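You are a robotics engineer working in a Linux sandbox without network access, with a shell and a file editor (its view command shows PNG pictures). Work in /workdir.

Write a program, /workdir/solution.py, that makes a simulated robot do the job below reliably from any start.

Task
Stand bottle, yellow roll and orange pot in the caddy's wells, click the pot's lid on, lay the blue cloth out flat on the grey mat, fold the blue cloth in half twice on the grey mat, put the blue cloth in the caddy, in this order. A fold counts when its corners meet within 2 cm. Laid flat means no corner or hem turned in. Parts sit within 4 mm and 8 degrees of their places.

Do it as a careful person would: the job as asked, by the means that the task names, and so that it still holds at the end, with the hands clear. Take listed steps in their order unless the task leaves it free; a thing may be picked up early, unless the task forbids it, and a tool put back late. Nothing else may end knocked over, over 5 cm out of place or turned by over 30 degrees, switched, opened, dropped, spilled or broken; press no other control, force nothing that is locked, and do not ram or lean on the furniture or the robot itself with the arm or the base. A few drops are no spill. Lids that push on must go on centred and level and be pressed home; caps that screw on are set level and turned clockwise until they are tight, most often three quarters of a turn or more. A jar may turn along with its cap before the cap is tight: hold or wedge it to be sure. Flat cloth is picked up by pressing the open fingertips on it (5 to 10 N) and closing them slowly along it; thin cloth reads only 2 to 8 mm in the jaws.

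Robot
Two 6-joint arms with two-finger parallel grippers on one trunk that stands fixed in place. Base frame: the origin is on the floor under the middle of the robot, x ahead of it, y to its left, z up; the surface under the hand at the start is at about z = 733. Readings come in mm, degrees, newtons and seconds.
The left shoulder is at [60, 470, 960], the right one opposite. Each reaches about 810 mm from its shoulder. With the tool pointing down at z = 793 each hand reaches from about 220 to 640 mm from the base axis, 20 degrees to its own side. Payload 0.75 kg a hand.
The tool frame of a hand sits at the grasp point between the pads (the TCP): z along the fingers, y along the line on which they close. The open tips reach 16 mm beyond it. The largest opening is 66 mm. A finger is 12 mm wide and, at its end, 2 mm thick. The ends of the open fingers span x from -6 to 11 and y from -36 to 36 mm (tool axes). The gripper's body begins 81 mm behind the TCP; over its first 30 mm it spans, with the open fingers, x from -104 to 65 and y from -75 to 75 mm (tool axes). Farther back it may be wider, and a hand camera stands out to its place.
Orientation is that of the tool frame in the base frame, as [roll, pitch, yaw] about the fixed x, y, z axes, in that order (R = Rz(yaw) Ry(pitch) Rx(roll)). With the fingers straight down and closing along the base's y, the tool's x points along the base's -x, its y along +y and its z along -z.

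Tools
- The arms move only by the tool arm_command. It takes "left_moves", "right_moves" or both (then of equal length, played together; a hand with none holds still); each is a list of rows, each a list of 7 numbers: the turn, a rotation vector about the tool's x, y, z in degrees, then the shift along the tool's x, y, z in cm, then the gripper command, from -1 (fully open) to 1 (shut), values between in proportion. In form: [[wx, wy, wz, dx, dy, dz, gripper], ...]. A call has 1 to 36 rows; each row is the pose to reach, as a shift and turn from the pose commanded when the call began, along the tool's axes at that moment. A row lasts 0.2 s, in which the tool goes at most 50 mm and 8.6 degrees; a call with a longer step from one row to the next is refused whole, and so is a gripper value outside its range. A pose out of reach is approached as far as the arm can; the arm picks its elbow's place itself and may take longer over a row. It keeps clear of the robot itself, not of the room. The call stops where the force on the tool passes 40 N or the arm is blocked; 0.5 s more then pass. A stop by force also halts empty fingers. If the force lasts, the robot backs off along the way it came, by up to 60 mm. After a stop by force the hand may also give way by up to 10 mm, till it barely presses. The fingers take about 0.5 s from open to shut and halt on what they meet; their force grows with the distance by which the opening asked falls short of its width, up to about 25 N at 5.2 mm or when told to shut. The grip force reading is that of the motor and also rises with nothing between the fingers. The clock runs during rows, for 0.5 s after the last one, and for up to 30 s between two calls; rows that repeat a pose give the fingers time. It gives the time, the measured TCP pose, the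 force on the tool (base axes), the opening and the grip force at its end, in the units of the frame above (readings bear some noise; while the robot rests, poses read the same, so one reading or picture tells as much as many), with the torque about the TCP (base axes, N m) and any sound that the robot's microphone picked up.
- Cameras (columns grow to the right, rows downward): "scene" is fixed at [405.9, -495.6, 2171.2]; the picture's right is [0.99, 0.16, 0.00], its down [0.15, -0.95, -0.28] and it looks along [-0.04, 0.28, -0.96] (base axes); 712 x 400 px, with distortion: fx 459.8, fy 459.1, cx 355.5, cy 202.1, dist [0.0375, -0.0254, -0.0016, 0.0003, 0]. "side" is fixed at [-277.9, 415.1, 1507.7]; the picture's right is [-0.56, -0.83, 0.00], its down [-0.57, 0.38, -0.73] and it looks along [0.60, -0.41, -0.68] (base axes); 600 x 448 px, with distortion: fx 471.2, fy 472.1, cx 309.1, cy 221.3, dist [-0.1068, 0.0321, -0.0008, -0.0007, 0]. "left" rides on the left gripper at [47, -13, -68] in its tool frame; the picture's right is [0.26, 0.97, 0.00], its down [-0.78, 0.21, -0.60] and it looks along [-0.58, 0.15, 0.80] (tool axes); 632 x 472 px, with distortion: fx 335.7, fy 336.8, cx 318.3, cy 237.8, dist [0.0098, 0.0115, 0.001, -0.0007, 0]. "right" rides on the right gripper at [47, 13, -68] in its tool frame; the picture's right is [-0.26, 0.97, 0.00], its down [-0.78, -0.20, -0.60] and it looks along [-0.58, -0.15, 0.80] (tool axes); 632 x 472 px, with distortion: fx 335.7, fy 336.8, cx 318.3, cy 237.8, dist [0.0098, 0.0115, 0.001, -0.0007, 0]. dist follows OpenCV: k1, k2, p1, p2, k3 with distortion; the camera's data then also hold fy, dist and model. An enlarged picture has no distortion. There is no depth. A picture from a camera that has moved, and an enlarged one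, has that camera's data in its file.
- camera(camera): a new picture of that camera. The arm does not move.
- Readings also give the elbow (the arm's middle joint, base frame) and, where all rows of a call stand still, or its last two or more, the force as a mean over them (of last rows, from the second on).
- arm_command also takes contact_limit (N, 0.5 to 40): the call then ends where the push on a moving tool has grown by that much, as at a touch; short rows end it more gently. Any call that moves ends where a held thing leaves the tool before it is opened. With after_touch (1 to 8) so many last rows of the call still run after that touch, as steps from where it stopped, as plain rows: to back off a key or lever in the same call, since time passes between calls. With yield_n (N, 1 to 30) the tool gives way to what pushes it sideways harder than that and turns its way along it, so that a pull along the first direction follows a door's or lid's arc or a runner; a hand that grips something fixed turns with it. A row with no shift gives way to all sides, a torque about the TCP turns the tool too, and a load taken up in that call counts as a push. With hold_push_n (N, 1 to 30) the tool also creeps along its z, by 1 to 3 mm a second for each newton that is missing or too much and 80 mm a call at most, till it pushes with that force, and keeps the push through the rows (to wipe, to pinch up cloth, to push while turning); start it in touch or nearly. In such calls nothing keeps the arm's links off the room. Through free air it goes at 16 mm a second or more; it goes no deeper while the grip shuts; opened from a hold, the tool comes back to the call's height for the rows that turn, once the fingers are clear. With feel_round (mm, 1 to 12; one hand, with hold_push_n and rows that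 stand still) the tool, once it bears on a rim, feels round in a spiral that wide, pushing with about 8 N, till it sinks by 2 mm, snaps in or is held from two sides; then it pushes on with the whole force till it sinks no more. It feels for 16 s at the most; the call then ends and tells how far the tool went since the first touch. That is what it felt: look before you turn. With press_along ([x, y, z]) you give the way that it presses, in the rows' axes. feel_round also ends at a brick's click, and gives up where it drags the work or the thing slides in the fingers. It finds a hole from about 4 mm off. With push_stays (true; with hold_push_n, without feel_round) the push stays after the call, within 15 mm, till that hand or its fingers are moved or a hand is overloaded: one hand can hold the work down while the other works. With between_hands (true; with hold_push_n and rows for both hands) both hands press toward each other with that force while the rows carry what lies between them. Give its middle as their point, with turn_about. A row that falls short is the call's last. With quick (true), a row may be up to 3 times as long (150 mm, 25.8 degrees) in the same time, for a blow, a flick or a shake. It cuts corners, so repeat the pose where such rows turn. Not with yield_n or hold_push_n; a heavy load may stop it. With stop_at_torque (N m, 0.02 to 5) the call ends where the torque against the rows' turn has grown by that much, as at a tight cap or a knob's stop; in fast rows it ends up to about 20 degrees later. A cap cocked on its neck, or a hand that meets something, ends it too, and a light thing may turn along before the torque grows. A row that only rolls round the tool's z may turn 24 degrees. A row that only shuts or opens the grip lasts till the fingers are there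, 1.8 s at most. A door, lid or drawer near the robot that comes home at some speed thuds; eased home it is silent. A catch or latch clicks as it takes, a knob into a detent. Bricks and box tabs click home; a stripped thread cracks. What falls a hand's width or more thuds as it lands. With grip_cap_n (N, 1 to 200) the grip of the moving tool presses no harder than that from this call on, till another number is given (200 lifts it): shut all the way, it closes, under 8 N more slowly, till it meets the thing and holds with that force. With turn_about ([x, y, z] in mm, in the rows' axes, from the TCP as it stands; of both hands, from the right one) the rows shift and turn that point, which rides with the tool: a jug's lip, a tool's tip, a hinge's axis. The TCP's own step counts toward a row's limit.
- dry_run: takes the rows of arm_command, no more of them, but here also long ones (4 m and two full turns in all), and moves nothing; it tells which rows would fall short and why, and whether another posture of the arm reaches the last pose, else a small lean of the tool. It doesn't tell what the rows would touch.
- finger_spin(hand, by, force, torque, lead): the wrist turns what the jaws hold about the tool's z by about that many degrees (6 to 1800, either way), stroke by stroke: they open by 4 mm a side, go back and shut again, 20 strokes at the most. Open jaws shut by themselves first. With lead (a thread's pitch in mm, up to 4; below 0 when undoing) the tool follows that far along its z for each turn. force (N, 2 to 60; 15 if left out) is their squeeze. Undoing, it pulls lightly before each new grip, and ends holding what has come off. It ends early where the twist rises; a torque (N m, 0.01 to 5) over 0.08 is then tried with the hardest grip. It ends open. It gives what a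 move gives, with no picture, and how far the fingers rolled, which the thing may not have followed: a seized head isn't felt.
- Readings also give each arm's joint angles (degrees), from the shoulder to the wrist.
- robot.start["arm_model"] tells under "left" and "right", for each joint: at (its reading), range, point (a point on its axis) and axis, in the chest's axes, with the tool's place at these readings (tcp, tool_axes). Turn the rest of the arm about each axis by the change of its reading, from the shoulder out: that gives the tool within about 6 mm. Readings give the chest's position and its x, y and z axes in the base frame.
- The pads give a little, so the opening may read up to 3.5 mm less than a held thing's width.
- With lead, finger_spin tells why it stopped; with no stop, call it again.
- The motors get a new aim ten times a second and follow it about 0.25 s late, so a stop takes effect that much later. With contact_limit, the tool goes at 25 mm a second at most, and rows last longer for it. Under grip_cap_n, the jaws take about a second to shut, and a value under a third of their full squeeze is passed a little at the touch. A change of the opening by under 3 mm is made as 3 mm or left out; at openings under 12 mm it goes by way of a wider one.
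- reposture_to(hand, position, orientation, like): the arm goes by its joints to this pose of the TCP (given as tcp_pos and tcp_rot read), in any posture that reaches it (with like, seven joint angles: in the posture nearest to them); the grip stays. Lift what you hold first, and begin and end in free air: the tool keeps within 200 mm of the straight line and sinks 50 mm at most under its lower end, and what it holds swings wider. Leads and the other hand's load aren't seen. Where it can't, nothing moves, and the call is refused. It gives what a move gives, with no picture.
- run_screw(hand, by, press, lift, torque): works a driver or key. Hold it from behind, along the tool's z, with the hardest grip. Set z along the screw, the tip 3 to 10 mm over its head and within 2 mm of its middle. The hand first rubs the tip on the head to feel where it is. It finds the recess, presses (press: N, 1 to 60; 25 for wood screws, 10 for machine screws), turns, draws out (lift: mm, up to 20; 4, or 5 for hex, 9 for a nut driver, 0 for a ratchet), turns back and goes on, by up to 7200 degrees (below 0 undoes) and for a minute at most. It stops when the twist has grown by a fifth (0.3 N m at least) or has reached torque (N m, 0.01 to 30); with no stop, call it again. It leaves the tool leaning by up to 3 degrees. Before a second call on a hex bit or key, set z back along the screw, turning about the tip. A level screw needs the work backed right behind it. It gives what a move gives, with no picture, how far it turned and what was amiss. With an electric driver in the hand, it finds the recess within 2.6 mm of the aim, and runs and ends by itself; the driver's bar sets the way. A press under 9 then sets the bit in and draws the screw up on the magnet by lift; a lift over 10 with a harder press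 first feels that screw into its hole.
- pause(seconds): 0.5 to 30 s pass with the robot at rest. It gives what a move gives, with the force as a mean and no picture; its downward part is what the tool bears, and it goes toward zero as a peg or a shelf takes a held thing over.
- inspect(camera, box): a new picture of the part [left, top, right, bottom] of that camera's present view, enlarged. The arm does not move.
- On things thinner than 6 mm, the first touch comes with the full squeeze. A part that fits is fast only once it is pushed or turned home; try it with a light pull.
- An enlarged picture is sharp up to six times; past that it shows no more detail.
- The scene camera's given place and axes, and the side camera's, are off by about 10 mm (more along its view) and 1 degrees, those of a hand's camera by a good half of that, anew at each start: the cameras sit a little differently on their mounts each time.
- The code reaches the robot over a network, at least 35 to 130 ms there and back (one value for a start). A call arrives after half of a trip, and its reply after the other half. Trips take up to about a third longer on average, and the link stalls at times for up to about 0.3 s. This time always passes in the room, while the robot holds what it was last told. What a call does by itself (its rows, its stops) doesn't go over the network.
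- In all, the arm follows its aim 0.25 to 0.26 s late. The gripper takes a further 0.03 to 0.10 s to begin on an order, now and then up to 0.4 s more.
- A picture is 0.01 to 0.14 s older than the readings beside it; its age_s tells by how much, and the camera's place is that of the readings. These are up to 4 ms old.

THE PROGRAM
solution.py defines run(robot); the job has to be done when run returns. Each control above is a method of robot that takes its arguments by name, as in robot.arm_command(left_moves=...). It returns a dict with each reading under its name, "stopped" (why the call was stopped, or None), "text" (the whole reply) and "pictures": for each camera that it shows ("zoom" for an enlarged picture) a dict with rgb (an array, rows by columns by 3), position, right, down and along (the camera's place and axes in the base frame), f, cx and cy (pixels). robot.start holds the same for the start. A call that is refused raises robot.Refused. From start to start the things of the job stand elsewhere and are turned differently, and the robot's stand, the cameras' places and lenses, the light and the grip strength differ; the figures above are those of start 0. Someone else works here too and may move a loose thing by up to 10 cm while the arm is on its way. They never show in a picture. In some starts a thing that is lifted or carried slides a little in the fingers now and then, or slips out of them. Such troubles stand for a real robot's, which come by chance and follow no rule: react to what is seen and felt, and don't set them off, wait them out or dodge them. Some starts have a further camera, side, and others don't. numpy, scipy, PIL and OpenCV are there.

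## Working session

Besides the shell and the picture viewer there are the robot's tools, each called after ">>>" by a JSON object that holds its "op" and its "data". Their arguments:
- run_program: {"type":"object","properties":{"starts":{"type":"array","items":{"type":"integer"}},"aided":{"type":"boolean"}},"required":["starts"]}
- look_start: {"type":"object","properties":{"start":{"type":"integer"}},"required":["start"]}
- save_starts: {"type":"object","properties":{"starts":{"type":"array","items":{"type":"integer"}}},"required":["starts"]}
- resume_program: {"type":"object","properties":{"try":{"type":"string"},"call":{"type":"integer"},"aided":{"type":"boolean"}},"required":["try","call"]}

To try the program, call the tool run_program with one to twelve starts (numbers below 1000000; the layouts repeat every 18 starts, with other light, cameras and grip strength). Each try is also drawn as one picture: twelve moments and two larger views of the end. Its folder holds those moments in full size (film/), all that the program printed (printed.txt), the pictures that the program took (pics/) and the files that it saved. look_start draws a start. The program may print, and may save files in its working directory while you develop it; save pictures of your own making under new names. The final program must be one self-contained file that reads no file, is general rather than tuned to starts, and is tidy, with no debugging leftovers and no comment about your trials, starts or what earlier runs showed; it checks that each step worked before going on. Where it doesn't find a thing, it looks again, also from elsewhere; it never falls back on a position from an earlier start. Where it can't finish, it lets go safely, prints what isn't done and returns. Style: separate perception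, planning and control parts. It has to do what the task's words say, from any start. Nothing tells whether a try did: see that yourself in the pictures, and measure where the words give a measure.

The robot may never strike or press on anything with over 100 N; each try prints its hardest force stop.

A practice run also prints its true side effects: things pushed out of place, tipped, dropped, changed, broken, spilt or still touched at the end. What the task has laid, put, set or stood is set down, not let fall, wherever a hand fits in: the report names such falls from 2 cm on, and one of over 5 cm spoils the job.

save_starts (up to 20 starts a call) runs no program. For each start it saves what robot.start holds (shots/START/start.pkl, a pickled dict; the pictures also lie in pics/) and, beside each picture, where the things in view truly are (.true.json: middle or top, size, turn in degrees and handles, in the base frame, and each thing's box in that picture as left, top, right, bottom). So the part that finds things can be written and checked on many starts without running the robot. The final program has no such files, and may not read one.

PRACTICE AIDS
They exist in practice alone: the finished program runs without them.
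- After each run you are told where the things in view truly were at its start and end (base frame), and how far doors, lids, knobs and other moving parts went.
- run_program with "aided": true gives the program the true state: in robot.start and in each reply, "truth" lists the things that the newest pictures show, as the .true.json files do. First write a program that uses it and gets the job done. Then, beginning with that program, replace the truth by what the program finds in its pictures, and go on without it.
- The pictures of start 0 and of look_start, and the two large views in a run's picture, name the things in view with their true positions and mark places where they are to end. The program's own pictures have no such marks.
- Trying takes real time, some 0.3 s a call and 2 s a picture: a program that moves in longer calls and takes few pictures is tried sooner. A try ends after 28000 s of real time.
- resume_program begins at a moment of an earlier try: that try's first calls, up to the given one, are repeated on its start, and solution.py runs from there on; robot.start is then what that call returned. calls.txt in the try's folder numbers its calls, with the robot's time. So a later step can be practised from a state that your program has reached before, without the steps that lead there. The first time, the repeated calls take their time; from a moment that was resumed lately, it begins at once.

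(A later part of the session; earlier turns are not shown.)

```bash
cd /workdir && cat src/00_head.py src/90_job.py src/60_setup.py; cat dev/multi.py; cat dev/a20.py dev/a21.py dev/a22.py dev/a19.py dev/a18.py; cat build.py
```

```text
"""Pack the cleaning caddy.

The bottle, the roll and the pot are stood in their wells, the lid is clicked on,
and the cloth is spread on the mat, folded twice and laid in the caddy's tray.
Lengths are in mm, angles in degrees, forces in N.
"""
import itertools
import math

import cv2
import numpy as np
from scipy import ndimage
from scipy.optimize import differential_evolution, least_squares
from scipy.spatial.transform import Rotation

TABLE_Z = 730.0
MAT_Z = 733.0
MAT_SIDE = 370.0
TIP_REACH = 16.0
TIPS = np.array([1.1, 0.0, TIP_REACH])
PADS = np.array([1.1, 0.0, 8.0])
FULL_OPENING = 66.0
# Cuts through a finger, in tool axes: z, least and greatest x, least and greatest distance from the jaw's face.
FINGER_SECTIONS = ((TIP_REACH, -4, 6.2, 0, 2), (1, -9.3, 9.1, 0.5, 9.5), (-14, -14.5, 12, 1, 17),
                   (-30, -20.5, 15, 2, 23), (-45, -26, 18, 3, 28))


class Failure(Exception):
    """A step that could not be done."""


class Mishap(Exception):
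    """Something isn't where it was, or has left the hand: look again and go on from there."""


def require(condition, otherwise):
    if not condition:
        raise Mishap(otherwise)


# =============================================================================
# The job
# =============================================================================

def let_go(rig):
    """Set down whatever the hands hold where it is, and take them away."""
    for arm in rig.arms:
        arm.start_afresh(arm.command)
        if ClothHands.holds(arm):
            down = shifted(arm.aim, UP * (CLOTH_Z + 5 - arm.tips[2]))
            rig.go(arm, within_reach(arm, down), speed=60, contact_limit=12)
            rig.set_opening([arm], min(arm.opening + 25, FULL_OPENING), pressing=True)
    park(rig)


def pack_caddy(rig, undone):
    """Do the steps in their order, striking each off the list once it is seen to be done."""
    table = Table(rig, calibrate(rig))
    stower = Stower(rig, table)
    table.survey()
    for part in PARTS:
        stower.stow(part)
        undone.remove(part.name)
    ClothWork(rig, table).pack()
    undone.remove("cloth")
    table.survey()
    for part in PARTS:
        undone.append(part.name)
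        stower.stow(part)
        undone.remove(part.name)


def run(robot):
    rig, undone = Rig(robot), [part.name for part in PARTS] + ["cloth"]
    try:
        pack_caddy(rig, undone)
        print("The caddy is packed")
    except Exception as trouble:
        print(f"Stopped: {trouble}. Not in the caddy as asked: {', '.join(undone)}")
        try:
            let_go(rig)
        except robot.Refused as refusal:
            print(f"The hands could not be taken away: {refusal}")
# =============================================================================
# Control: getting ready
# =============================================================================

def park_pose(arm):
    """Folded back over the robot's own stand, out of the fixed cameras' way."""
    return hand_pose([150.0, arm.side * 215.0, 1010.0], -arm.side * 75.0)


def park(rig, arms=None):
    goals = {arm: park_pose(arm) for arm in arms or rig.arms if pose_gap(arm.aim, park_pose(arm))[0] > 30}
    if goals and not rig.travel(goals):
        rig.travel(goals)
    for arm, goal in goals.items():
        if arm.twisted:
            rig.reposture(arm, goal)


def gauge_poses(arm, mat):
    """Poses, as varied as the work's, from which the hand's camera sees the mat's edges."""
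    poses = []
    for x, y, z, yaw, lean, towards in ((-150, 150, 985, 0, 0, 0), (-70, 200, 930, -75, 5, 0),
                                        (-30, 120, 880, -115, 25, -20), (-10, 40, 950, 0, 30, 10),
                                        (-90, 10, 900, 75, 15, -20), (-140, 60, 850, 35, 0, 0)):
        position = at_height(mat.point(x, arm.side * y), z)
        azimuth = arm.kinematics.azimuth(position)
        pose = hand_pose(position, azimuth + arm.side * yaw, lean * heading(azimuth + arm.side * towards))
        while arm.kinematics.slack(pose) < 25:
            pose = shifted(pose, at_height(-10 * heading(azimuth), 0))
        poses.append(pose)
    return poses


def calibrate(rig):
    """Find the mat, and gauge both arms and the fixed cameras on it."""
    park(rig)
    mat = find_mat(rig.overview())
    if mat is None:
        raise Failure("the grey mat was not found")
    gauges = []
    for arm in rig.arms:
        glimpses = []
        for pose in gauge_poses(arm, mat):
            rig.go(arm, pose, speed=200, opening=FULL_OPENING, rest=2)
            glimpses.append(rig.glimpse(arm))
        park(rig, [arm])
        gauges.append(ArmGauge(arm.kinematics, arm.mount, glimpses))
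    mounts, mat, shares = fit_arms(gauges, mat)
    if min(shares) < 0.5:
        raise Failure("the arms could not be gauged on the mat")
    for arm, mount in zip(rig.arms, mounts):
        arm.mount, arm.aim = mount, arm.pose
    for camera, whole in list(rig.fixed_views.items()):
        view = rig.close_up(np.concatenate([mat.corners + d for d in at_height(rectangle(35, 35), 0)]), camera)
        rough = find_mat(view)
        fit = rough and fit_fixed_camera(view, rough, 40.0)
        if fit:
            whole.pose = mat.pose @ inverse(fit[1].pose) @ fit[0]
        elif camera == "scene":
            raise Failure("the scene camera could not be gauged on the mat")
        else:
            del rig.fixed_views[camera]
    return mat


exec(open('/workdir/dev/cw.py').read())
import json
_run=run; _cal=calibrate; TURNS=40; ROUNDS=6; LATE=2900
def rec(kind,**k):
    with open('rec.jsonl','a') as f: f.write(json.dumps(dict(kind=kind,n=SHOT['rig'].robot.n,round=SHOT.get('round'),**{a:np.asarray(b).round(1).tolist() if isinstance(b,np.ndarray) else b for a,b in k.items()}))+'\n')
def run(robot):
    robot=Spy(robot); g=globals(); t0=time.time()
    def cal(rig):
        mat=_cal(rig); watch_cloth(rig,mat); SHOT['rig']=rig; SHOT['M']=mat; return mat
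    g['calibrate']=cal
    TC=lambda: true_corners(SHOT['rig'],SHOT['M'])[0]
    def T(kind,**k): robot.camera(camera='scene'); rec(kind,C=TC(),tips=np.array([a.tips for a in SHOT['rig'].arms]),open=[a.opening for a in SHOT['rig'].arms],**k)
    def look_rec(w,kind,**k):
        q=Quad(w.look()); rec(kind,C=TC(),quad=q.corners,view=SHOT['name'],blunt=q.blunt,wav=float(q.waviness),**k); return q
    old=Fold.aim_again
    def aim(s,cloth):
        was=s.target.copy(); old(s,cloth); log('     aim',(s.target-was).round().tolist()); os.remove('a_%s.png'%SHOT['name'])
        rec('drawn',C=TC(),target=s.target,tips=np.array([a.tips for a in SHOT['rig'].arms]),open=[a.opening for a in SHOT['rig'].arms],layers=s.layers,edges=np.array([p.jaws.edge for p in s.pinches]),source=s.source,way=float(s.way))
    Fold.aim_again=aim
    wrap_log(None,'find_corner',lambda r,v,*a:save_view(v,'c_%03d'%robot.n))
    wrap_log(ClothWork,'_follow',lambda r,w,f,bar:(robot.n,r.tolist(),f.lifts))
    rel=ClothHands.release
    def release(h,arms,along,*a):
        f=SHOT.pop('fold',None); s=SHOT.pop('stowing',None)
        if f:
            c=f.target.mean(0); hw=norm(f.target[0]-f.target[1])/2+35
            C=plan_shot(h.rig,SHOT['M'],c-(180,hw),c+(40,hw),'held'); rec('held',C=C,target=f.target,tips=np.array([a.tips for a in arms]),lifts=f.lifts,layers=f.layers,view='w_%03d'%robot.n)
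        if s: T('in')
        rel(h,arms,along,*a)
        if f: T('released',layers=f.layers)
        if s: T('let')
    ClothHands.release=release
    fo=ClothWork._fold
    def _fold(w,f): SHOT['fold']=f; return fo(w,f)
    ClothWork._fold=_fold
    def qrec(kind,q,**k): rec(kind,C=TC(),quad=q.corners,view=SHOT['name'],blunt=q.blunt,wav=float(q.waviness),**k)
    ih=is_halved; iq=is_quartered
    def halved(q):
        r=ih(q); kind='fold1' if q.lengths[0]<q.lengths[1] else 'turned'; qrec(kind,q,ok=bool(r)); d=np.sort([norm(a-b) for a,b in itertools.combinations(TC(),2)])
        log('RESULT',kind,'%.0f'%d[1],'judged',r); return r
    def quartered(q,way,widest,lowest=None):
        r=iq(q,way,widest,lowest); v=OpenCorner(q,way).gap(lowest); kind='fold2' if lowest is not None else 'stowed' if widest<19 else 'moved'; qrec(kind,q,ok=bool(r),vis=float(v),way=float(way))
        log('RESULT',kind,'%.0f/%.0f'%(max(norm(a-b) for a,b in itertools.combinations(TC(),2)),v),'judged',r); return r
    g['is_halved']=halved; g['is_quartered']=quartered
    wrap_log(None,'overhang',lambda r,*a:('%.0f'%r,))
    sv=Table.survey
    def survey(t):
        sv(t)
        if not SHOT.get('tested'):
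            SHOT['tested']=1; was=dict(t.parts); V=t.hand_sights(); t.parts={}
            for part in PARTS: t._note_part(part,V)
            log('HANDS',[(p.name,round(norm(t.parts[p][:3,3]-was[p][:3,3])) if p in t.parts and p in was else None) for p in PARTS],[bool(find_caddy(v,*z,[])) for v,z in V],[bool(find_cloth(v,*z)) for v,z in V]); t.parts=was
    Table.survey=survey
    tw=ClothHands.tow
    def tow(h,p,stops,go):
        T('pretow',view=SHOT['name']); SHOT['stowing']=1
        def may():
            r=go(); T('wad',stayed=bool(r)); return r
        r=tw(h,p,stops,may); SHOT.pop('stowing',None); log('TOW',r,'lean',p.lean,'got',SHOT['got']); return r
    ClothHands.tow=tow
    wrap_log(None,'plan_route',lambda r,*a:('%.0f'%r[0],r[1].figures[0,:3].round()))
    sl=ClothHands.slide
    def slide(h,stops,opening,press):
        sl(h,stops,opening,press)
        if opening: T('shoved',goal=apply(stops[-1][h.rig.right],TIPS))
    ClothHands.slide=slide
    cs=cloth_share
    def share(v,P):
        r=cs(v,P); T('check',share=r,view='p_%03d'%robot.n,across=len(P)<500); return r
    g['cloth_share']=share
    pn=ClothHands.pinch
    def pinch(h,ps,*a):
        r=pn(h,ps,*a); rec('pinch',ok=bool(r),view=SHOT['name'],ps=[dict(arm=p.arm.name,edge=p.jaws.edge.tolist(),way=p.jaws.way.tolist(),depth=p.jaws.depth,yaw=float(p.yaw),lean=int(p.lean),got=SHOT['got'].get(p.arm.name)) for p in ps]); return r
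    ClothHands.pinch=pinch
    lo=Rig.lift_off
    def lift_off(r,poses): lo(r,poses); SHOT.setdefault('got',{}).update({a.name:a.opening for a in poses})
    Rig.lift_off=lift_off
    def pack(w):
        for n in range(ROUNDS):
            try:
                SHOT['round']=n; SHOT['folding']=0; keep_state(w.rig,w.table,'heap%d'%n); q=w.spread(TURNS); keep_state(w.rig,w.table,'flat%d'%n); SHOT['folding']=1
                rec('flat',C=TC(),quad=q.corners,view=SHOT['name'],open=true_corners(w.rig,w.mat)[1])
                q=w.fold_twice(q,17.5); keep_state(w.rig,w.table,'folded%d'%n); w.stow(q,17.5); log('RESULT accepted True')
            except Mishap as m: log('Stopped:',m)
            if time.time()-t0>LATE: break
    ClothWork.pack=pack
    pc=pack_caddy
    def pk(*a):
        try: pc(*a)
        except Exception:
            import traceback; log(traceback.format_exc()); raise
    g['pack_caddy']=pk
    _run(robot); log('END',robot.n,round(time.time()-t0))
from rec import *
np.set_printoptions(precision=1)
for run in sys.argv[1:]:
  for d,n,R in rounds(run):
    if 'fold2' in R:
        dr=[r for r in R['drawn'] if r['layers']==2][-1]; d1=[r for r in R['drawn'] if r['layers']==1][-1]
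        p=R['pinch'][-1]; ch=R['check'][-1]
        print(n,'gap %.0f'%gap(R['fold2'][-1]['C']),'f1',d1['open'],'got',[q['got'] for q in p['ps']],'chk',ch['open'],'%.2f'%ch['share'],len(R['check']),'drawn',dr['open'],'pair at check %.0f'%np.sort([norm(a-b) for a,b in itertools.combinations(ch['C'],2)])[1],'drawn %.0f'%np.sort([norm(a-b) for a,b in itertools.combinations(dr['C'],2)])[1], 'wad',[r['open'][1] for r in R.get('wad',[])])
from rec import *
T=[]
for d,n,R in rounds('124'):
    if 'fold2' in R and n in sys.argv[1:]:
        dr=[r for r in R['drawn'] if r['layers']==2][-1]; ch=R['check'][-1]; h=R['held'][-1]; row=[]
        for f in (max((f.split('/')[-1][:-4] for f in glob.glob(d+'/p_*.png') if int(f.split('_')[-1][:-4])<=ch['n']),key=lambda f:int(f[2:])),'c_%03d'%(dr['n']+2),'v_%03d'%dr['n'],'c_%03d'%(h['n']-2)):
            im=cv2.imread(d+'/'+f+'.png'); im=cv2.resize((255*(im/255.)**.7).astype(np.uint8),(480,360),interpolation=cv2.INTER_AREA); cv2.putText(im,n+f,(5,350),0,.7,(0,0,255),2); row.append(im)
        T.append(np.hstack(row))
cv2.imwrite('/workdir/pics/m.png',np.vstack(T))
from rec import *
# fold 1: offsets (ahead, left) of the carried corner from its partner, per end, held / released / combed
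for run in sys.argv[1:]:
  for d,n,R in rounds(run):
    if 'fold1' in R and 'flat' in R:
        F=R['flat'][-1]['C'][:,:2]; c=F.mean(0); F=F-c; fr,nr,nl,fl=[np.argmax(F@w) for w in ((1,-1),(-1,-1),(-1,1),(1,1))]
        h=[r for r in R['held'] if r['layers']==1][-1]; rl=[r for r in R['released'] if r['layers']==1][-1]; dr=[r for r in R['drawn'] if r['layers']==1][-1]
        off=lambda C:I([C[nl,:2]-C[fl,:2],C[nr,:2]-C[fr,:2]])
        L=open(d+'/log.txt').read().splitlines(); fo=[l for l in L if '._follow' in l and dr['n']<int(l.split()[1])<=h['n']]
        last=fo[-1].split(None,2)[2].split(']]')[0].replace(' ','')
        print('%-6s c%-10s held%-20s rel%-20s end%-20s dragged%-20s tgt-true%-18s tries %d %s'%(n,I(c),off(h['C']),off(rl['C']),off(R['fold1'][0]['C']),I(h['C'][[fl,fr],:2]-dr['C'][[fl,fr],:2]),I(h['target']-h['C'][[fl,fr],:2]),len(fo)//2,last))
# all nearly flat looks: what came before, where it lay, why it was not accepted
from rec import *
from t61 import load
import re,pickle
for run in sys.argv[1:]:
  for d in sorted(glob.glob('/workdir/runs/%s_start*'%run),key=lambda d:int(d.split('start')[1])):
    L=open(d+'/log.txt').read().splitlines(); mat=Mat(*pickle.load(open(d+'/heap0.pkl','rb'))['more']['mat']); last=''; out=[]
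    for i,l in enumerate(L):
        l=l.strip()
        if l.startswith('.plan_comb'): last='C'
        elif l.startswith('.plan '): last={'side':'S+' if '[1' in l or '[ 1' in l else 'S-'}.get(l.split()[1],'o')
        elif l.startswith('.pinch') and re.search(r'-> (3\d|4\d|9)\.',l): last+='x'
        elif 'LOST' in l: last+='!'
        elif l.startswith('saved flat'): out.append('OK\n     ')
        elif l.startswith('LOOK') and 'gaps' not in l and float(l.split()[4])>.93:
            v=load(d+'/v_'+l.split()[1]); c=find_cloth(v,mat.centre-260,mat.centre+260); q=Quad(c)
            rot=wrap(bearing(q.corners[1]+q.corners[2]-q.corners[0]-q.corners[3])); off=np.abs(mat.local(c.outline)).max()-185
            why=('L%.0f'%q.lengths.min())*int(q.lengths.min()<286)+('k%.0f'%q.skew)*int(q.skew>4.5)+''.join('b%d=%.0f'%(k,b) for k,b in enumerate(q.blunt) if b>6)+('w%.0f'%q.waviness)*int(q.waviness>6)+('M%.0f'%off)*int(off>0)
            out.append('%s%s'%(last,'' if last=='C' else '%sr%.0f'%(I(q.corners.mean(0)-flat_place(mat)),rot))+':'+why)
    print(d.split('start')[1],' '.join(out))
# a18.py RUN START FIRST LAST : plan pictures of a spread with what was done
import sys,re,cv2,numpy as np
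d='/workdir/runs/%s_start%s/'%tuple(sys.argv[1:3]); a,b=map(int,sys.argv[3:5]); T=[]; L=open(d+'log.txt').read().splitlines()
for i,l in enumerate(L):
    if l.startswith('LOOK') and a<=int(l.split()[1])<=b:
        n=l.split()[1]; im=cv2.imread(d+'a_%s.png'%n)
        if im is None: continue
        nx=L[i+1].strip()[:34]; print(l[5:125],'|',nx)
        im=cv2.resize(im,(int(im.shape[1]*400/im.shape[0]),400),interpolation=cv2.INTER_AREA)[:,-400:]; im=np.pad(im,((0,0),(400-im.shape[1],0),(0,0)))
        cv2.putText(im,n+nx[5:],(3,392),0,.55,(0,0,255),2); T.append(im)
k=4; T+=[0*T[0]]*(-len(T)%k); cv2.imwrite('/workdir/pics/m.png',np.vstack([np.hstack(T[i:i+k]) for i in range(0,len(T),k)]))
import glob,sys
src=''.join(open(f).read() for f in sorted(glob.glob('/workdir/src/*.py')))
open('/workdir/dev/sol.py','w').write(src)
if len(sys.argv)>1:
    src+=open('/workdir/dev/hooks.py').read()+open(sys.argv[1]).read()
open('/workdir/solution.py','w').write(src.rstrip()+'\n')
```

```bash
cd /workdir && python3 dev/ms.py 126; ls runs | tail -40
```

```text
109 
   433: .24t .44t .37t!! .20t .28tx .30t .47t .56t .40t .31t .33t .33t .39tx .38t .54t .37sl .43slx .44slx .44sl .47S+ .79S- .99C .99C .98S+ .00C .99C .99S+ .99C |853| 1=8 t=8x t=8x t=9 2=13/14 m=12/12 s=10/10? Stopped: the folds have shifted
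110 
   436: .18t .46sl .74S+x .75S- |506| 1=9 t=9x t=27? Stopped: a pinch has rumpled the cloth 
   623: .49t .35t .37tx .36t .35t .32sl .34sl .36t .49sl .66S+!! |787| 1=40? Stopped: the first fold is uneven 
   851: .44t .47t .35sl .44t .58t .36sl .69S+ .96C .96C .96S+ .00C |1021| 1=32? Stopped: the first fold is uneven
112 
   391: .27t!! .25tx .26t .44slF Stopped: the cloth has caught on the mat 
   456: .38t .35sl .53S+ .57sl .66S+ .00S- |555| 1=18 t=16 2=13/12 s=14/12 a=True 
   673: .25f .40t .45sl .47S+ .95C .97S- |764| 1=19 t=16 2=25/21? Stopped: the second fold is uneven 
   855: .26t .17t .43t .38tx .37t .36sl .49S+ .50sl .77S- |1000| 1=17 t=18 2=159/9 s=156/11 a=True
114 
   387: .27tx .27tx .27tx .28t .45t .35slx .35t .33t .40sl .43sl .42t .30t .34slx .35slx .35tx .35t .50t .37t .36sl .71S+ .98C .98C .98S- |733| 1=11 t=11 2=26/44? Stopped: the second fold is uneven 
   838: .25t .17tx .17t .40t .31t .20t .39t .56tx .57t .40t .38t .39t .26t .41sl .67S+ .97C .97S+ .98C .98C .97S+ |1133| 1=21 t=26 2=43/37? Stopped: the second fold is uneven
115 
   453: .25tx .26t .47sl .65S+ .98C |527| 1=32? Stopped: the first fold is uneven 
   587: .45t .30t .37sl .36S+ .61S+ |667| 1=22 t=22x t=21 2=16/17? Stopped: the second fold is uneven 
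   827: .25t .19tx .20tx .20t .23t .41t .42t .41sl .56S+ .89S- .99C .99C .98S- |1033| 1=16 t=15 2=17/18? Stopped: the second fold is uneven
116 
   386: .22tx .22t .49sl .45sl .44t .38t .51sl .45sl .40t .45t .49sl .65S+ .98C .00C .00S- |623| 1=14R t=15 2=20/20? Stopped: the second fold is uneven 
   731: .25t .23tx .24t .33tx .33t .36t .57sl .70S+ |862| 1=34R t=32? Stopped: the cloth has not turned smoothly 
   916: .49tx .50t!! .24t .33t .43t .46sl .69S+ |1027| 1=39? Stopped: the first fold is uneven
118 
   411: .19tx .19tx .19t .21tx .21t .32sl! .38sl .39t .39t .35t .45sl .79S- .99C .00C .99S+ .99S+ .99C .99S+ .98C .98S+ .00C .99S+ .98S+ .98C .98t .50sl .91S-x .91S- .99C .99S+ .00C .00S+ .99C .99C .99S+ .97C .97S+ .99C .98S+x .98S+x Stopped: the cloth would not lie flat 
   1018: .96C .96S+ .99C .99S+ .96C .96S+ .99C .99S+ .97C |1146| 1=10 t=9 2=16/12 s=15/14 a=True
120FF 
   568: .27t .37sl .36sl .44S+ .85S- .86S+ .96C .97C .97S+ .98C .98C .98S+ .98S+ .98C .98C .99S+ |817| 1=16 t=16 2=18/13 s=15/21? Stopped: the folds have shifted 
   932: .26f .36t .56t .54t .41t .44sl .72S+ .99C |1055| 1=8 t=9 2=23/18? Stopped: the second fold is uneven
121F 
   416: .19t .44t .44t .41t .50sl .65S+ .80S- .96C .96C .97S- .98C .99S+ |599| 1=17 t=16 2=13/13 s=20/29? Stopped: the folds have shifted 
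   713: .26f .22t .33t .41sl .46sl .41t .43sl .48S+ .77S- .98C |878| 1=14 t=14 2=16/18? Stopped: the second fold is uneven
123 
   414: .25t .48sl .48slx .49sl .61S+x .60S+ .00C .00C |546| 1=14 t=12 2=23/23? Stopped: the second fold is uneven 
   636: .27t .19tx .20t .39t .45sl .56slx .56sl .49t .44t .49t .46t .37sl .53S+ .53slx .57sl .56sl .43t .51t .57sl .59S+x .59S+ .00C .00C .00S- |1024| 1=14 t=14 2=17/16 m=17/16 m=16/15 s=14/14 a=True
124RR 
   514: .20t .44sl .68S+x .70S+x .71S+ .00C |607| 1=10 t=10 2=22/51? Stopped: the second fold is uneven 
   720: .26t .18t .56tx .57tx .56t Stopped: the cloth was not found 
   809: Stopped: the cloth was not found 
   821: Stopped: the cloth was not found 
   833: Stopped: the cloth was not found 
   845: Stopped: the cloth was not found
125 
   404: .22tx .22tx .22t .33tx .33t .31sl .51S+x .50S+ .87S- |548| 1=10 t=11 2=12/10 s=10/7 a=True 
   680: .25f .32t .46tx .46t .39slx .40sl .57S+ .99C .99S+ .98C .98C .98S+x .97S+ .99S+x .99C .99S+ .99C .99C |949| 1=21 t=22 2=19/12 s=17/4 a=True
119_start62
119_start63
119_start64
119_start67
119_start70
119_start71
119_start72
119_start73
119_start74
119_start75
119_start77
120_start67
121_start67
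122_start40
123_start40
124_start101
124_start104
124_start105
124_start90
124_start91
124_start92
124_start93
124_start95
124_start96
124_start97
124_start98
124_start99
125_start40
126_start109
126_start110
126_start112
126_start114
126_start115
126_start116
126_start118
126_start120
126_start121
126_start123
126_start124
126_start125
```

```bash
cd /workdir && diff src_bak12/45_cloth_planning.py src/45_cloth_planning.py; diff src_bak12/80_cloth.py src/80_cloth.py | head -120; cd dev; python3 a22.py 124 126; python3 a20.py 124 126
```

```text
132c132
<         return (all(self.arm.kinematics.reaches(pose, 10) for pose in poses)
---
>         return (all(self.arm.kinematics.reaches(pose, 10) and abs(self.arm.kinematics.solve(pose)[5]) < 165 for pose in poses)
208c208
<     return mat.point(np.clip(445 - mat.centre[0], -22, 12), 22 if mat.centre[1] > 0 else -8)
---
>     return mat.point(np.clip(445 - mat.centre[0], -22, 12), 4)
268c268
<         """A stroke over a corner or hem that is turned in and has had none since the cloth was laid, or None."""
---
>         """A stroke over a corner or hem that is turned in, unless the last one there did no good; or None."""
270,271c270,271
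<             if 6 < dent < 30 and all(norm(point - done) > 50 for done in self.combed):
<                 self.combed.append(point)
---
>             if 6 < dent < 48 and all(norm(point - place) > 50 or dent < before - 4 for place, before in self.combed):
>                 self.combed.append((point, dent))
359a360
>         in_a_rut = len(list(itertools.takewhile("tip".__eq__, self.kinds[::-1]))) % 4 == 3
364c365
<             pinches = [pinch for _, pinch in plans[:1 + self.misses // 2]][-1:]
---
>             pinches = [pinch for _, pinch in plans[:1 + self.misses // 2 + 2 * in_a_rut]][-1:]
404c405,407
<     INSIDE = 6.5
---
>     # By the layers held: how far each hand goes on beyond the target side, and how far both go to the right.
>     AHEAD = {1: (1.0, 7.0), 2: (3.0, 3.0)}
>     RIGHTWARD = {1: 9.0, 2: -3.0}
440c443
<         return places[0] if self.layers == 2 else np.mean(places, 0) - self.INSIDE * self.outward(0)
---
>         return np.mean(places[:3 - self.layers], 0) + self.RIGHTWARD[self.layers] * self.outward(1)
453c456,457
<             stops.append({arm: shifted(poses[arm], rise * UP) for arm, rise in zip(bar.arms, rises)})
---
>             stops.append({arm: shifted(poses[arm], at_height(ahead * self.across, rise))
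>                           for arm, ahead, rise in zip(bar.arms, self.AHEAD[self.layers], rises)})
483,486c487,490
< def is_folded(quad, sides):
<     """Whether the outline is that of even layers with such a length along x and along y."""
<     excess = quad.lengths - np.tile(sides, 2)
<     return -9 < excess.min() and excess.max() < 11 and quad.blunt.max() < 13 and quad.waviness < 10 and quad.skew < 8
---
> def is_halved(quad):
>     """Whether the outline is that of the cloth folded evenly in half."""
>     excess = np.sort(quad.lengths) - (HALF_SIDE, HALF_SIDE, CLOTH_SIDE, CLOTH_SIDE)
>     return np.abs(excess).max() < 13 and quad.blunt.max() < 16 and quad.waviness < 13 and quad.skew < 8
489,491c493,497
< def is_packed(quad):
<     """Whether the outline is still that of the twice folded cloth, after it has been handled."""
<     return 0.21 < quad.cloth.spread < 0.3 and quad.blunt.max() < 18 and quad.waviness < 14
---
> def is_quartered(quad, open_way, widest, lowest=None):
>     """Whether the cloth lies folded twice, with no wider a gap between its corners, which meet at that bearing."""
>     excess = quad.lengths - HALF_SIDE - 2
>     return (np.abs(excess).max() < widest - 6.5 and quad.blunt.max() < widest + 2 and quad.waviness < widest - 5
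>             and OpenCorner(quad, open_way).gap(lowest) < widest)
9c9
<     FOUR_LAYERS = 2.2
---
>     TWO_LAYERS, FOUR_LAYERS = 2.05, 2.2
12c12
<         self.rig, self.table = rig, table
---
>         self.rig, self.table, self.torn_away = rig, table, 0
31c31,34
<         """Lift the pinch, making it anew while it leaves a layer lying; whether it came to hold them all."""
---
>         """Lift the pinch, making it anew while it leaves a layer lying; whether it came to hold them all.
> 
>         A layer that was put back may lie short and only ride on the other, so then the jaws must read as two.
>         """
38c41,42
<             if self.holds(pinch.arm) and cloth_share(self.rig.hand_view(pinch.arm), pinch.jaws.swept()) < 0.3:
---
>             thick = pinch.arm.opening > self.TWO_LAYERS if thickness else self.holds(pinch.arm)
>             if thick and cloth_share(self.rig.hand_view(pinch.arm), pinch.jaws.swept()) < 0.3:
64d67
<                 raise Mishap("the cloth has caught on the mat")
69,70c72,73
<         """Free a cloth that can't be lifted by sliding it off the mat's left side."""
<         rig, arm = self.rig, self.rig.left
---
>         """Free a cloth that can't be lifted by sliding it off the mat's left side, and give up the step at hand."""
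>         rig, arm, mat = self.rig, self.rig.left, self.table.mat
77,78c80,81
<         rig.go(arm, tips_pose(at_height(self.table.mat.point(340 - self.table.mat.centre[0], 440), CLOTH_Z + 9), 0.0, np.zeros(2)),
<                speed=60, pressing=True)
---
>         beside = at_height(mat.point(340 - mat.centre[0], 440), CLOTH_Z + 9)
>         rig.go(arm, tips_pose(beside, 0.0, np.zeros(2)), speed=60, pressing=True)
79a83,84
>         self.torn_away = 0
>         raise Mishap("the cloth has caught on the mat")
102a108,109
>         if self.torn_away >= 2 and bar.arms[0] is self.rig.left:
>             self._draw_off_mat(bar.arms)
103a111
>         self.torn_away = 0 if any(map(self.holds, bar.arms)) else self.torn_away + 1
163c171,173
<         raise Failure("the cloth was not found")
---
>         finds = [find_cloth(view, low, high) for view, _ in table.hand_sights()]
>         require(any(finds), "the cloth was not found")
>         return max(filter(None, finds), key=lambda cloth: cloth.spread)
169c179
<     def spread(self, turns=30):
---
>     def spread(self, turns=40):
177c187
<                 if is_flat(quad, min(nearly / 3, 1.0)) and is_on_mat(cloth, self.mat):
---
>                 if is_flat(quad, min(0.3 + 0.35 * nearly, 1.0)) and is_on_mat(cloth, self.mat):
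186c196
<         raise Failure("the cloth could not be laid flat")
---
>         raise Mishap("the cloth would not lie flat")
220,223d229
<     def _folded(self, sides):
<         quad = Quad(self.look())
<         return quad if is_folded(quad, sides) else None
< 
225c231
<         """Fold the near half on to the far one; the new outline if the layers came out even."""
---
>         """Fold the near half on to the far one; the new outline, and where the lower half's left corner was last seen."""
228,229c234
<             if not fold.plan(self.rig.arms, self.table.obstacles()):
<                 return None
---
>             require(fold.plan(self.rig.arms, self.table.obstacles()), "the cloth's corners lie out of reach")
232c237
<                 return self._folded((HALF_SIDE, CLOTH_SIDE / layers))
---
>                 return Quad(self.look()), fold.target[0]
234,236c239,240
<             if not (is_flat(quad, 1.0) if layers == 1 else is_folded(quad, (CLOTH_SIDE, HALF_SIDE))):
<                 return None
<         return None
---
>             require(is_flat(quad, 1.0) if layers == 1 else is_halved(quad), "a pinch has rumpled the cloth")
>         raise Mishap("the cloth's corners could not be pinched")
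238c242,245
<     def turn(self, quad):
---
>     def fold_twice(self, quad, widest):
>         """Fold the flat cloth in half, turn it and fold it again; the outline of the folded cloth."""
>         quad, _ = self.fold(quad, 1)
>         require(is_halved(quad), "the first fold is uneven")
240,241c247
<         if not turn:
<             return None
---
>         require(turn, "the cloth can't be turned where it lies")
243,249c249,253
<         return self._folded((CLOTH_SIDE, HALF_SIDE))
< 
<     def fold_twice(self, quad):
<         """Fold the flat cloth in half, turn it and fold it again; the outline of the folded cloth if all came out even."""
<         quad = self.fold(quad, 1)
<         quad = quad and self.turn(quad)
<         return quad and self.fold(quad, 2)
---
>         quad = Quad(self.look())
>         require(is_halved(quad) and quad.lengths[0] > quad.lengths[1], "the cloth has not turned smoothly")
>         quad, lowest = self.fold(quad, 2)
>         require(is_quartered(quad, 45.0, widest, lowest), "the second fold is uneven")
>         return quad
251,252c255,256
<     def stow(self, quad):
<         """Tow the folded cloth into the tray, shoving it to a better start if need be; the outline that it is left with."""
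---
>     def stow(self, quad, widest):
>         """Tow the folded cloth into the tray, shoving it to a better start if need be."""
260a265
>             require(tow or shove, "the folded cloth lies out of reach")
264,265d268
90.0   c[446,48]   held[[-16,-19],[-22,-7]] rel[[-2,-15],[-14,-3]]  end[[-3,-12],[-14,-2]]  dragged[[0,2],[22,3]]       tgt-true[[-3,0],[0,1]]     tries 3 [[1.0,-0.5],[5.0,-2.0
90.1   c[445,43]   held[[-20,-7],[-23,-5]]  rel[[-2,-6],[-21,-1]]   end[[5,-5],[14,6]]      dragged[[3,-9],[64,-7]]     tgt-true[[0,-2],[-1,0]]    tries 4 [[3.0,-5.5],[9.0,3.0
91.0   c[463,57]   held[[-15,-9],[-22,4]]   rel[[-12,-7],[-16,-2]]  end[[-10,-5],[-17,-4]]  dragged[[-3,2],[53,-1]]     tgt-true[[-2,-1],[-1,2]]   tries 4 [[3.0,-2.0],[6.5,1.0
91.1   c[465,29]   held[[-18,-14],[-17,-12]] rel[[-6,-6],[-7,-9]]    end[[-5,-3],[-5,-7]]    dragged[[5,1],[1,-1]]       tgt-true[[-2,-1],[-2,0]]   tries 1 [[3.0,1.5],[1.5,1.5
93.0   c[446,58]   held[[-16,-12],[-14,-8]] rel[[-8,-11],[-7,-4]]   end[[4,-5],[-6,-3]]     dragged[[8,4],[-6,1]]       tgt-true[[-2,0],[-2,-2]]   tries 1 [[0.5,2.0],[-4.5,1.0
95.1   c[459,50]   held[[-17,-7],[-17,4]]   rel[[-3,-5],[-6,1]]     end[[-2,-6],[-5,0]]     dragged[[-2,-2],[9,-3]]     tgt-true[[1,0],[-1,4]]     tries 2 [[0.5,-2.0],[4.5,-1.0
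95.2   c[458,35]   held[[-8,-12],[-27,7]]   rel[[3,-11],[-25,8]]    end[[5,-8],[-11,-4]]    dragged[[-26,-7],[48,-10]]  tgt-true[[-2,-4],[-1,2]]   tries 2 [[-6.0,-4.0],[11.0,4.5
96.0   c[459,54]   held[[-11,-11],[-20,3]]  rel[[2,-9],[-19,4]]     end[[5,-6],[-10,-4]]    dragged[[-9,-6],[23,-4]]    tgt-true[[-1,-3],[0,3]]    tries 2 [[-1.0,-4.0],[5.5,2.0
96.1   c[455,61]   held[[-10,-2],[-18,6]]   rel[[4,-4],[-11,-2]]    end[[4,-6],[-12,-5]]    dragged[[-3,1],[3,-1]]      tgt-true[[1,0],[-1,3]]     tries 1 [[-3.0,1.0],[2.5,1.0
97.0   c[456,48]   held[[-14,-16],[-22,-3]] rel[[-3,-5],[-10,-3]]   end[[0,-2],[-9,-4]]     dragged[[-2,0],[10,1]]      tgt-true[[0,-1],[0,2]]     tries 1 [[-1.0,0.5],[8.0,-1.0
97.1   c[457,53]   held[[-11,-9],[-18,-3]]  rel[[2,-8],[-7,-4]]     end[[1,-8],[-5,-6]]     dragged[[-4,-1],[8,0]]      tgt-true[[4,-1],[1,1]]     tries 1 [[0.0,-0.5],[6.5,0.0
97.2   c[462,46]   held[[-20,-11],[-8,2]]   rel[[-5,-10],[-7,1]]    end[[-4,-10],[-7,-1]]   dragged[[13,-1],[6,2]]      tgt-true[[-1,-1],[0,1]]    tries 2 [[5.0,-1.5],[2.5,-2.5
98.0   c[449,45]   held[[-21,-8],[-17,-2]]  rel[[-10,-7],[-3,-2]]   end[[-8,-5],[-3,1]]     dragged[[20,-8],[6,-4]]     tgt-true[[4,-1],[-2,-1]]   tries 3 [[7.0,-3.0],[0.0,0.0
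98.1   c[458,43]   held[[-11,-9],[-18,-9]]  rel[[-3,-2],[-5,-7]]    end[[-2,-1],[-6,-7]]    dragged[[-7,6],[19,5]]      tgt-true[[4,0],[-1,0]]     tries 2 [[0.5,2.5],[6.5,-1.0
98.2   c[455,55]   held[[-16,-18],[-22,-9]] rel[[-3,-8],[-11,-7]]   end[[-3,-3],[-11,-8]]   dragged[[3,2],[12,-1]]      tgt-true[[2,-4],[2,0]]     tries 2 [[0.0,0.0],[6.5,0.0
99.0   c[454,42]   held[[-13,-6],[-20,-4]]  rel[[-3,0],[-7,-3]]     end[[-2,-1],[-7,-4]]    dragged[[-8,-3],[30,-4]]    tgt-true[[-3,1],[-2,2]]    tries 2 [[-1.5,-1.0],[8.0,0.5
99.1   c[452,46]   held[[-7,-7],[-15,0]]    rel[[-1,-4],[-12,-7]]   end[[0,-3],[-11,-10]]   dragged[[-5,-2],[19,-10]]   tgt-true[[0,1],[-2,2]]     tries 2 [[-0.5,-1.0],[0.5,4.5
99.2   c[456,57]   held[[-12,-12],[-18,-9]] rel[[5,-7],[-1,-6]]     end[[4,-9],[1,-7]]      dragged[[43,69],[110,78]]   tgt-true[[-2,1],[-1,2]]    tries 4 [[0.0,0.5],[4.0,-2.0
101.0  c[456,34]   held[[-10,-8],[-22,16]]  rel[[0,-6],[-5,6]]      end[[0,-3],[-2,0]]      dragged[[-15,-4],[38,-6]]   tgt-true[[-2,-2],[0,4]]    tries 2 [[-2.0,-2.0],[8.0,2.0
101.1  c[467,47]   held[[-14,-9],[-19,7]]   rel[[-3,-7],[-12,-4]]   end[[-2,-7],[-10,-6]]   dragged[[1,0],[21,0]]       tgt-true[[0,-3],[-1,4]]    tries 2 [[1.5,0.0],[4.0,1.5
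101.2  c[459,29]   held[[-17,-12],[-10,-8]] rel[[-15,-11],[-6,-7]]  end[[-7,-4],[-5,-8]]    dragged[[6,0],[2,1]]        tgt-true[[-2,-2],[2,-1]]   tries 1 [[3.0,0.0],[0.0,0.0
104.0  c[462,43]   held[[-20,-4],[-21,-6]]  rel[[-7,-4],[-16,-4]]   end[[-6,-2],[-12,-3]]   dragged[[6,-2],[7,7]]       tgt-true[[-3,-1],[-8,-8]]  tries 1 [[5.0,-2.5],[0.0,0.0
105.0  c[468,43]   held[[-8,-4],[-28,9]]    rel[[3,-4],[-4,0]]      end[[4,-1],[-3,-1]]     dragged[[-25,-10],[45,-9]]  tgt-true[[1,-1],[-2,3]]    tries 2 [[-4.5,-3.5],[9.5,4.5
105.1  c[470,40]   held[[-20,-4],[-20,-5]]  rel[[-8,1],[-9,-2]]     end[[-6,2],[-9,-3]]     dragged[[-1,0],[5,1]]       tgt-true[[-3,0],[0,5]]     tries 1 [[1.0,1.0],[3.0,-1.5
109.0  c[459,45]   held[[-8,11],[-15,3]]    rel[[-2,5],[-8,0]]      end[[0,3],[-6,-2]]      dragged[[2,-41],[92,-24]]   tgt-true[[2,16],[-2,1]]    tries 4 [[0.0,0.0],[7.25,10.0
110.0  c[467,27]   held[[-2,-11],[-14,12]]  rel[[2,-5],[7,1]]       end[[8,-3],[7,-1]]      dragged[[-11,-2],[19,-7]]   tgt-true[[-2,-1],[-3,1]]   tries 1 [[-7.5,0.5],[5.0,9.5
110.1  c[455,29]   held[[-26,-22],[-23,3]]  rel[[-37,-15],[-35,-2]] end[[-38,-12],[-36,-2]] dragged[[61,19],[29,16]]    tgt-true[[-3,-1],[-2,1]]   tries 4 [[11.5,1.5],[14.5,-2.5
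110.2  c[460,36]   held[[-6,-12],[-12,-1]]  rel[[30,-9],[-14,1]]    end[[31,-8],[-3,-6]]    dragged[[-8,-9],[49,-7]]    tgt-true[[2,-1],[-6,0]]    tries 3 [[0.0,-1.0],[0.0,0.0
112.1  c[453,-60]  held[[-7,-30],[-13,-10]] rel[[12,-18],[-2,-10]]  end[[14,-11],[-1,-9]]   dragged[[-1,3],[-1,-1]]     tgt-true[[-1,-4],[-4,1]]   tries 1 [[-3.0,2.0],[0.0,0.0
112.2  c[452,-70]  held[[1,-12],[-22,5]]    rel[[15,-10],[0,-5]]    end[[16,-11],[1,-5]]    dragged[[-24,-3],[28,-2]]   tgt-true[[0,-3],[1,3]]     tries 1 [[-11.5,-1.0],[14.5,2.0
112.3  c[449,-55]  held[[-10,-24],[-11,-6]] rel[[-2,-21],[2,-3]]    end[[7,-13],[2,-2]]     dragged[[3,1],[0,0]]        tgt-true[[0,-1],[-2,2]]    tries 1 [[-0.25,1.5],[0.0,0.0
114.0  c[462,36]   held[[-8,-11],[-17,-3]]  rel[[1,-4],[-3,-1]]     end[[1,0],[-3,0]]       dragged[[18,-34],[80,-25]]  tgt-true[[1,-2],[-9,0]]    tries 4 [[0.0,-3.5],[0.0,0.0
114.1  c[459,39]   held[[-15,-10],[-20,10]] rel[[-1,-1],[-12,9]]    end[[10,-7],[-9,10]]    dragged[[10,-31],[98,-22]]  tgt-true[[0,-2],[-1,3]]    tries 4 [[4.75,-9.0],[11.5,9.0
115.0  c[455,32]   held[[-16,-10],[-14,6]]  rel[[-29,-4],[-29,0]]   end[[-32,-4],[-30,-5]]  dragged[[8,-7],[70,-7]]     tgt-true[[-2,6],[-3,1]]    tries 4 [[3.5,0.0],[3.0,5.0
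115.1  c[455,18]   held[[-19,-12],[-15,-4]] rel[[16,-13],[-7,-12]]  end[[17,-14],[-3,-13]]  dragged[[35,-17],[56,-9]]   tgt-true[[-1,-2],[-8,1]]   tries 4 [[7.5,-7.5],[0.0,0.0
115.2  c[456,33]   held[[-15,-7],[-13,-4]]  rel[[1,-10],[-4,-7]]    end[[1,-11],[-3,-10]]   dragged[[-3,2],[8,1]]       tgt-true[[0,-3],[-5,-1]]   tries 1 [[1.0,1.0],[0.0,0.0
116.0  c[460,15]   held[[-19,-11],[-9,19]]  rel[[3,-4],[9,5]]       end[[14,-3],[11,0]]     dragged[[0,-5],[34,-10]]    tgt-true[[1,-1],[-3,1]]    tries 3 [[8.0,-4.0],[-1.0,6.0
116.1  c[458,24]   held[[-14,-25],[-15,-5]] rel[[-4,-29],[-7,-6]]   end[[15,-28],[-3,-7]]   dragged[[2,3],[2,1]]        tgt-true[[1,-2],[-2,0]]    tries 1 [[1.75,4.0],[0.0,0.0
116.2  c[455,27]   held[[-7,-4],[-11,10]]   rel[[-24,2],[-38,-2]]   end[[-25,1],[-36,-2]]   dragged[[28,-32],[81,-29]]  tgt-true[[12,5],[-3,8]]    tries 4 [[6.5,-4.5],[0.0,0.0
118.1  c[454,-12]  held[[-6,-4],[-14,-4]]   rel[[-1,-3],[-3,-7]]    end[[1,-1],[-6,-8]]     dragged[[1,-10],[19,-12]]   tgt-true[[6,1],[-7,6]]     tries 2 [[0.0,0.0],[0.0,0.0
120.0  c[446,-30]  held[[-10,-26],[-3,-22]] rel[[-7,-20],[-1,-15]]  end[[5,-10],[0,-15]]    dragged[[-3,2],[2,1]]       tgt-true[[-2,-3],[-4,-19]] tries 1 [[-4.5,2.5],[-8.5,8.5
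120.1  c[442,-18]  held[[-14,-18],[-14,-9]] rel[[-1,-9],[-4,-5]]    end[[0,-7],[-2,-4]]     dragged[[1,-1],[2,-1]]      tgt-true[[-1,-1],[-4,0]]   tries 1 [[-1.0,-0.5],[0.0,0.0
121.0  c[463,-11]  held[[-10,-4],[-18,2]]   rel[[-6,-1],[-14,-8]]   end[[-4,-1],[-12,-11]]  dragged[[-10,2],[15,-6]]    tgt-true[[-3,-1],[-12,6]]  tries 1 [[-2.0,0.5],[0.0,0.0
121.1  c[460,-26]  held[[-13,-5],[-18,-6]]  rel[[1,-8],[-5,-4]]     end[[4,-4],[-5,-2]]     dragged[[11,-8],[38,-5]]    tgt-true[[3,-2],[-10,3]]   tries 4 [[3.0,-2.5],[0.0,0.0
123.0  c[460,28]   held[[-15,-14],[-14,-6]] rel[[-5,-14],[-6,-6]]   end[[-4,-12],[-1,-4]]   dragged[[1,-2],[6,-2]]      tgt-true[[1,-5],[-32,0]]   tries 1 [[2.5,-3.0],[-32.0,2.5
123.1  c[466,20]   held[[-9,-13],[-18,5]]   rel[[2,-7],[-18,6]]     end[[3,-5],[-7,-2]]     dragged[[-6,-9],[43,-5]]    tgt-true[[3,-1],[-2,0]]    tries 3 [[-0.5,-3.0],[8.0,2.0
124.0  c[514,-16]  held[[-6,0],[-15,5]]     rel[[3,-5],[-8,-1]]     end[[5,-4],[-6,-5]]     dragged[[-6,-4],[17,-6]]    tgt-true[[2,1],[-2,-1]]    tries 1 [[-1.5,-2.5],[9.0,3.5
125.0  c[461,37]   held[[-13,-26],[-14,-5]] rel[[2,-12],[-1,-6]]    end[[5,-7],[-1,-5]]     dragged[[0,2],[4,0]]        tgt-true[[-2,-3],[-5,1]]   tries 1 [[0.0,2.5],[0.0,0.0
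125.1  c[454,36]   held[[-11,5],[-24,10]]   rel[[-5,3],[-17,7]]     end[[-3,3],[-17,7]]     dragged[[-14,-47],[118,-19]] tgt-true[[-9,-3],[-2,2]]   tries 4 [[-13.5,-13.0],[13.0,13.0
90.0 gap 17 f1 [1.5 1.9] got [1.9, 2.3] chk [1.9 2.3] 0.00 1 drawn [1.9 2.3] pair at check 17 drawn 17 wad [np.float64(3.4)]
90.1 gap 27 f1 [1.9 1.9] got [1.9, 1.9] chk [1.9 1.9] 0.02 1 drawn [1.9 1.9] pair at check 21 drawn 21 wad [np.float64(3.4)]
91.0 gap 15 f1 [1.1 0.7] got [1.8, 2.5] chk [1.8 2.5] 0.15 2 drawn [1.8 2.5] pair at check 19 drawn 19 wad [np.float64(3.2)]
91.1 gap 14 f1 [1.8 1.8] got [2.2, 1.8] chk [2.2 1.8] 0.00 1 drawn [2.2 1.8] pair at check 13 drawn 13 wad [np.float64(4.0)]
93.0 gap 12 f1 [2.4 1.9] got [2.7, 2.4] chk [2.7 2.4] 0.00 1 drawn [2.7 2.4] pair at check 17 drawn 17 wad [np.float64(2.7)]
95.1 gap 15 f1 [1.4 1.4] got [2.2, 1.6] chk [2.2 1.8] 0.00 1 drawn [2.2 1.6] pair at check 6 drawn 6 wad [np.float64(2.9)]
95.2 gap 16 f1 [1.8 1.9] got [2.2, 1.9] chk [2.2 1.9] 0.00 1 drawn [2.2 1.9] pair at check 18 drawn 18 wad [np.float64(4.2)]
96.0 gap 23 f1 [1.9 1.8] got [1.9, 2.2] chk [1.9 2.2] 0.00 1 drawn [1.9 2.2] pair at check 14 drawn 14 wad [np.float64(2.7)]
96.1 gap 32 f1 [1.9 1.6] got [1.9, 3.0] chk [1.9 3.4] 0.15 1 drawn [1.9 2.9] pair at check 12 drawn 13 wad [np.float64(3.0)]
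97.1 gap 17 f1 [1.5 1.9] got [1.9, 2.2] chk [1.9 2.2] 0.00 1 drawn [1.9 2.2] pair at check 9 drawn 9 wad [np.float64(3.0)]
98.0 gap 24 f1 [1.8 1.8] got [2.4, 2.1] chk [2.4 2.4] 0.00 1 drawn [2.4 2.1] pair at check 15 drawn 15 wad [np.float64(3.1)]
98.1 gap 23 f1 [1.8 1.8] got [1.8, 2.8] chk [1.8 2.8] 0.00 1 drawn [1.8 2.8] pair at check 9 drawn 8 wad [np.float64(2.4)]
98.2 gap 17 f1 [1.8 1.8] got [2.8, 2.4] chk [2.8 2.4] 0.00 1 drawn [2.8 2.4] pair at check 13 drawn 13 wad [np.float64(2.8)]
99.0 gap 15 f1 [1.8 1.8] got [2.1, 2.4] chk [2.1 2.4] 0.04 1 drawn [2.1 2.4] pair at check 7 drawn 9 wad [np.float64(3.3)]
99.1 gap 28 f1 [1.8 1.2] got [2.1, 2.1] chk [2.1 4.2] 0.00 1 drawn [2.1 2.1] pair at check 18 drawn 18 wad [np.float64(3.0)]
99.2 gap 158 f1 [1.8 1.8] got [1.8, 2.7] chk [1.8 2.7] 0.00 2 drawn [1.8 2.7] pair at check 10 drawn 18 wad []
101.0 gap 10 f1 [1.5 1.9] got [2.6, 2.6] chk [2.6 2.6] 0.19 3 drawn [2.6 2.6] pair at check 10 drawn 9 wad [np.float64(4.4)]
101.1 gap 16 f1 [1.5 1.5] got [2.2, 1.5] chk [2.2 1.5] 0.01 1 drawn [2.2 1.5] pair at check 13 drawn 14 wad [np.float64(3.3)]
101.2 gap 21 f1 [1.9 1.5] got [2.2, 1.5] chk [2.2 1.5] 0.00 2 drawn [2.2 1.5] pair at check 17 drawn 18 wad [np.float64(3.7)]
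104.0 gap 18 f1 [1.8 1.8] got [2.2, 2.2] chk [2.2 8.4] 0.00 1 drawn [2.2 2.2] pair at check 13 drawn 13 wad [np.float64(3.6)]
105.0 gap 62 f1 [1.4 1.8] got [2.2, 2.2] chk [2.2 2.2] 0.00 1 drawn [2.2 2.2] pair at check 7 drawn 7 wad []
105.1 gap 17 f1 [1.8 1.4] got [1.8, 2.5] chk [1.8 2.9] 0.04 1 drawn [1.8 2.5] pair at check 16 drawn 11 wad [np.float64(3.2)]
109.0 gap 13 f1 [1.8 1.2] got [2.4, 2.4] chk [2.4 2.6] 0.00 3 drawn [2.4 2.4] pair at check 9 drawn 9 wad [np.float64(3.6)]
112.1 gap 13 f1 [1.6 1.8] got [2.1, 2.3] chk [2.1 2.5] 0.00 1 drawn [2.1 2.3] pair at check 11 drawn 11 wad [np.float64(5.1)]
112.2 gap 25 f1 [1.6 1.8] got [2.1, 2.1] chk [2.1 2.3] 0.00 1 drawn [2.1 2.1] pair at check 12 drawn 12 wad []
112.3 gap 159 f1 [1.8 1.8] got [1.8, 2.3] chk [1.8 2.3] 0.00 1 drawn [1.8 2.3] pair at check 12 drawn 18 wad [np.float64(3.7)]
114.0 gap 26 f1 [1.6 6.4] got [2.1, 2.0] chk [2.1 2. ] 0.00 1 drawn [2.1 2. ] pair at check 12 drawn 13 wad []
114.1 gap 43 f1 [1.7 2. ] got [1.8, 1.7] chk [1.8 1.7] 0.00 1 drawn [1.8 1.7] pair at check 26 drawn 28 wad []
115.1 gap 16 f1 [1.7 1.9] got [1.9, 2.6] chk [1.9 7.5] 0.02 1 drawn [1.9 2.6] pair at check 21 drawn 21 wad []
115.2 gap 17 f1 [1.4 1.5] got [2.4, 2.6] chk [2.4 2.6] 0.00 1 drawn [2.4 2.6] pair at check 14 drawn 14 wad []
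116.0 gap 20 f1 [1.6 1.7] got [2.0, 2.6] chk [2.  2.6] 0.00 1 drawn [2.  2.6] pair at check 25 drawn 25 wad []
118.1 gap 16 f1 [2.  1.9] got [2.5, 2.3] chk [2.5 2.4] 0.00 1 drawn [2.5 2.3] pair at check 9 drawn 9 wad [np.float64(3.1)]
120.0 gap 18 f1 [1.9 1.6] got [1.9, 1.9] chk [1.9 1.9] 0.02 1 drawn [1.9 1.9] pair at check 16 drawn 16 wad [np.float64(4.3)]
120.1 gap 23 f1 [1.9 1.9] got [1.9, 2.8] chk [1.9 2.8] 0.00 1 drawn [1.9 2.8] pair at check 7 drawn 7 wad []
121.0 gap 13 f1 [1.6 1.6] got [2.4, 3.2] chk [2.4 3.6] 0.00 1 drawn [2.4 3.2] pair at check 17 drawn 16 wad [np.float64(5.2)]
121.1 gap 16 f1 [1.6 2. ] got [2.4, 2.4] chk [2.4 2.4] 0.00 1 drawn [2.4 2.4] pair at check 14 drawn 14 wad []
123.0 gap 23 f1 [1.8 1. ] got [2.5, 2.5] chk [2.5 8.2] 0.00 1 drawn [2.5 2.5] pair at check 17 drawn 17 wad []
123.1 gap 17 f1 [1.8 1.8] got [3.0, 2.8] chk [3.  2.8] 0.00 1 drawn [3.  2.8] pair at check 14 drawn 14 wad [np.float64(3.5)]
124.0 gap 22 f1 [1.5 1.1] got [1.9, 2.3] chk [1.9 2.3] 0.02 1 drawn [1.9 2.7] pair at check 11 drawn 11 wad []
125.0 gap 12 f1 [1.8 1.6] got [2.6, 2.3] chk [2.6 2.3] 0.00 1 drawn [2.6 2.3] pair at check 10 drawn 10 wad [np.float64(3.9)]
125.1 gap 19 f1 [1.8 1.8] got [2.6, 2.3] chk [2.6 2.3] 0.00 2 drawn [2.6 2.3] pair at check 22 drawn 23 wad [np.float64(3.6)]
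```

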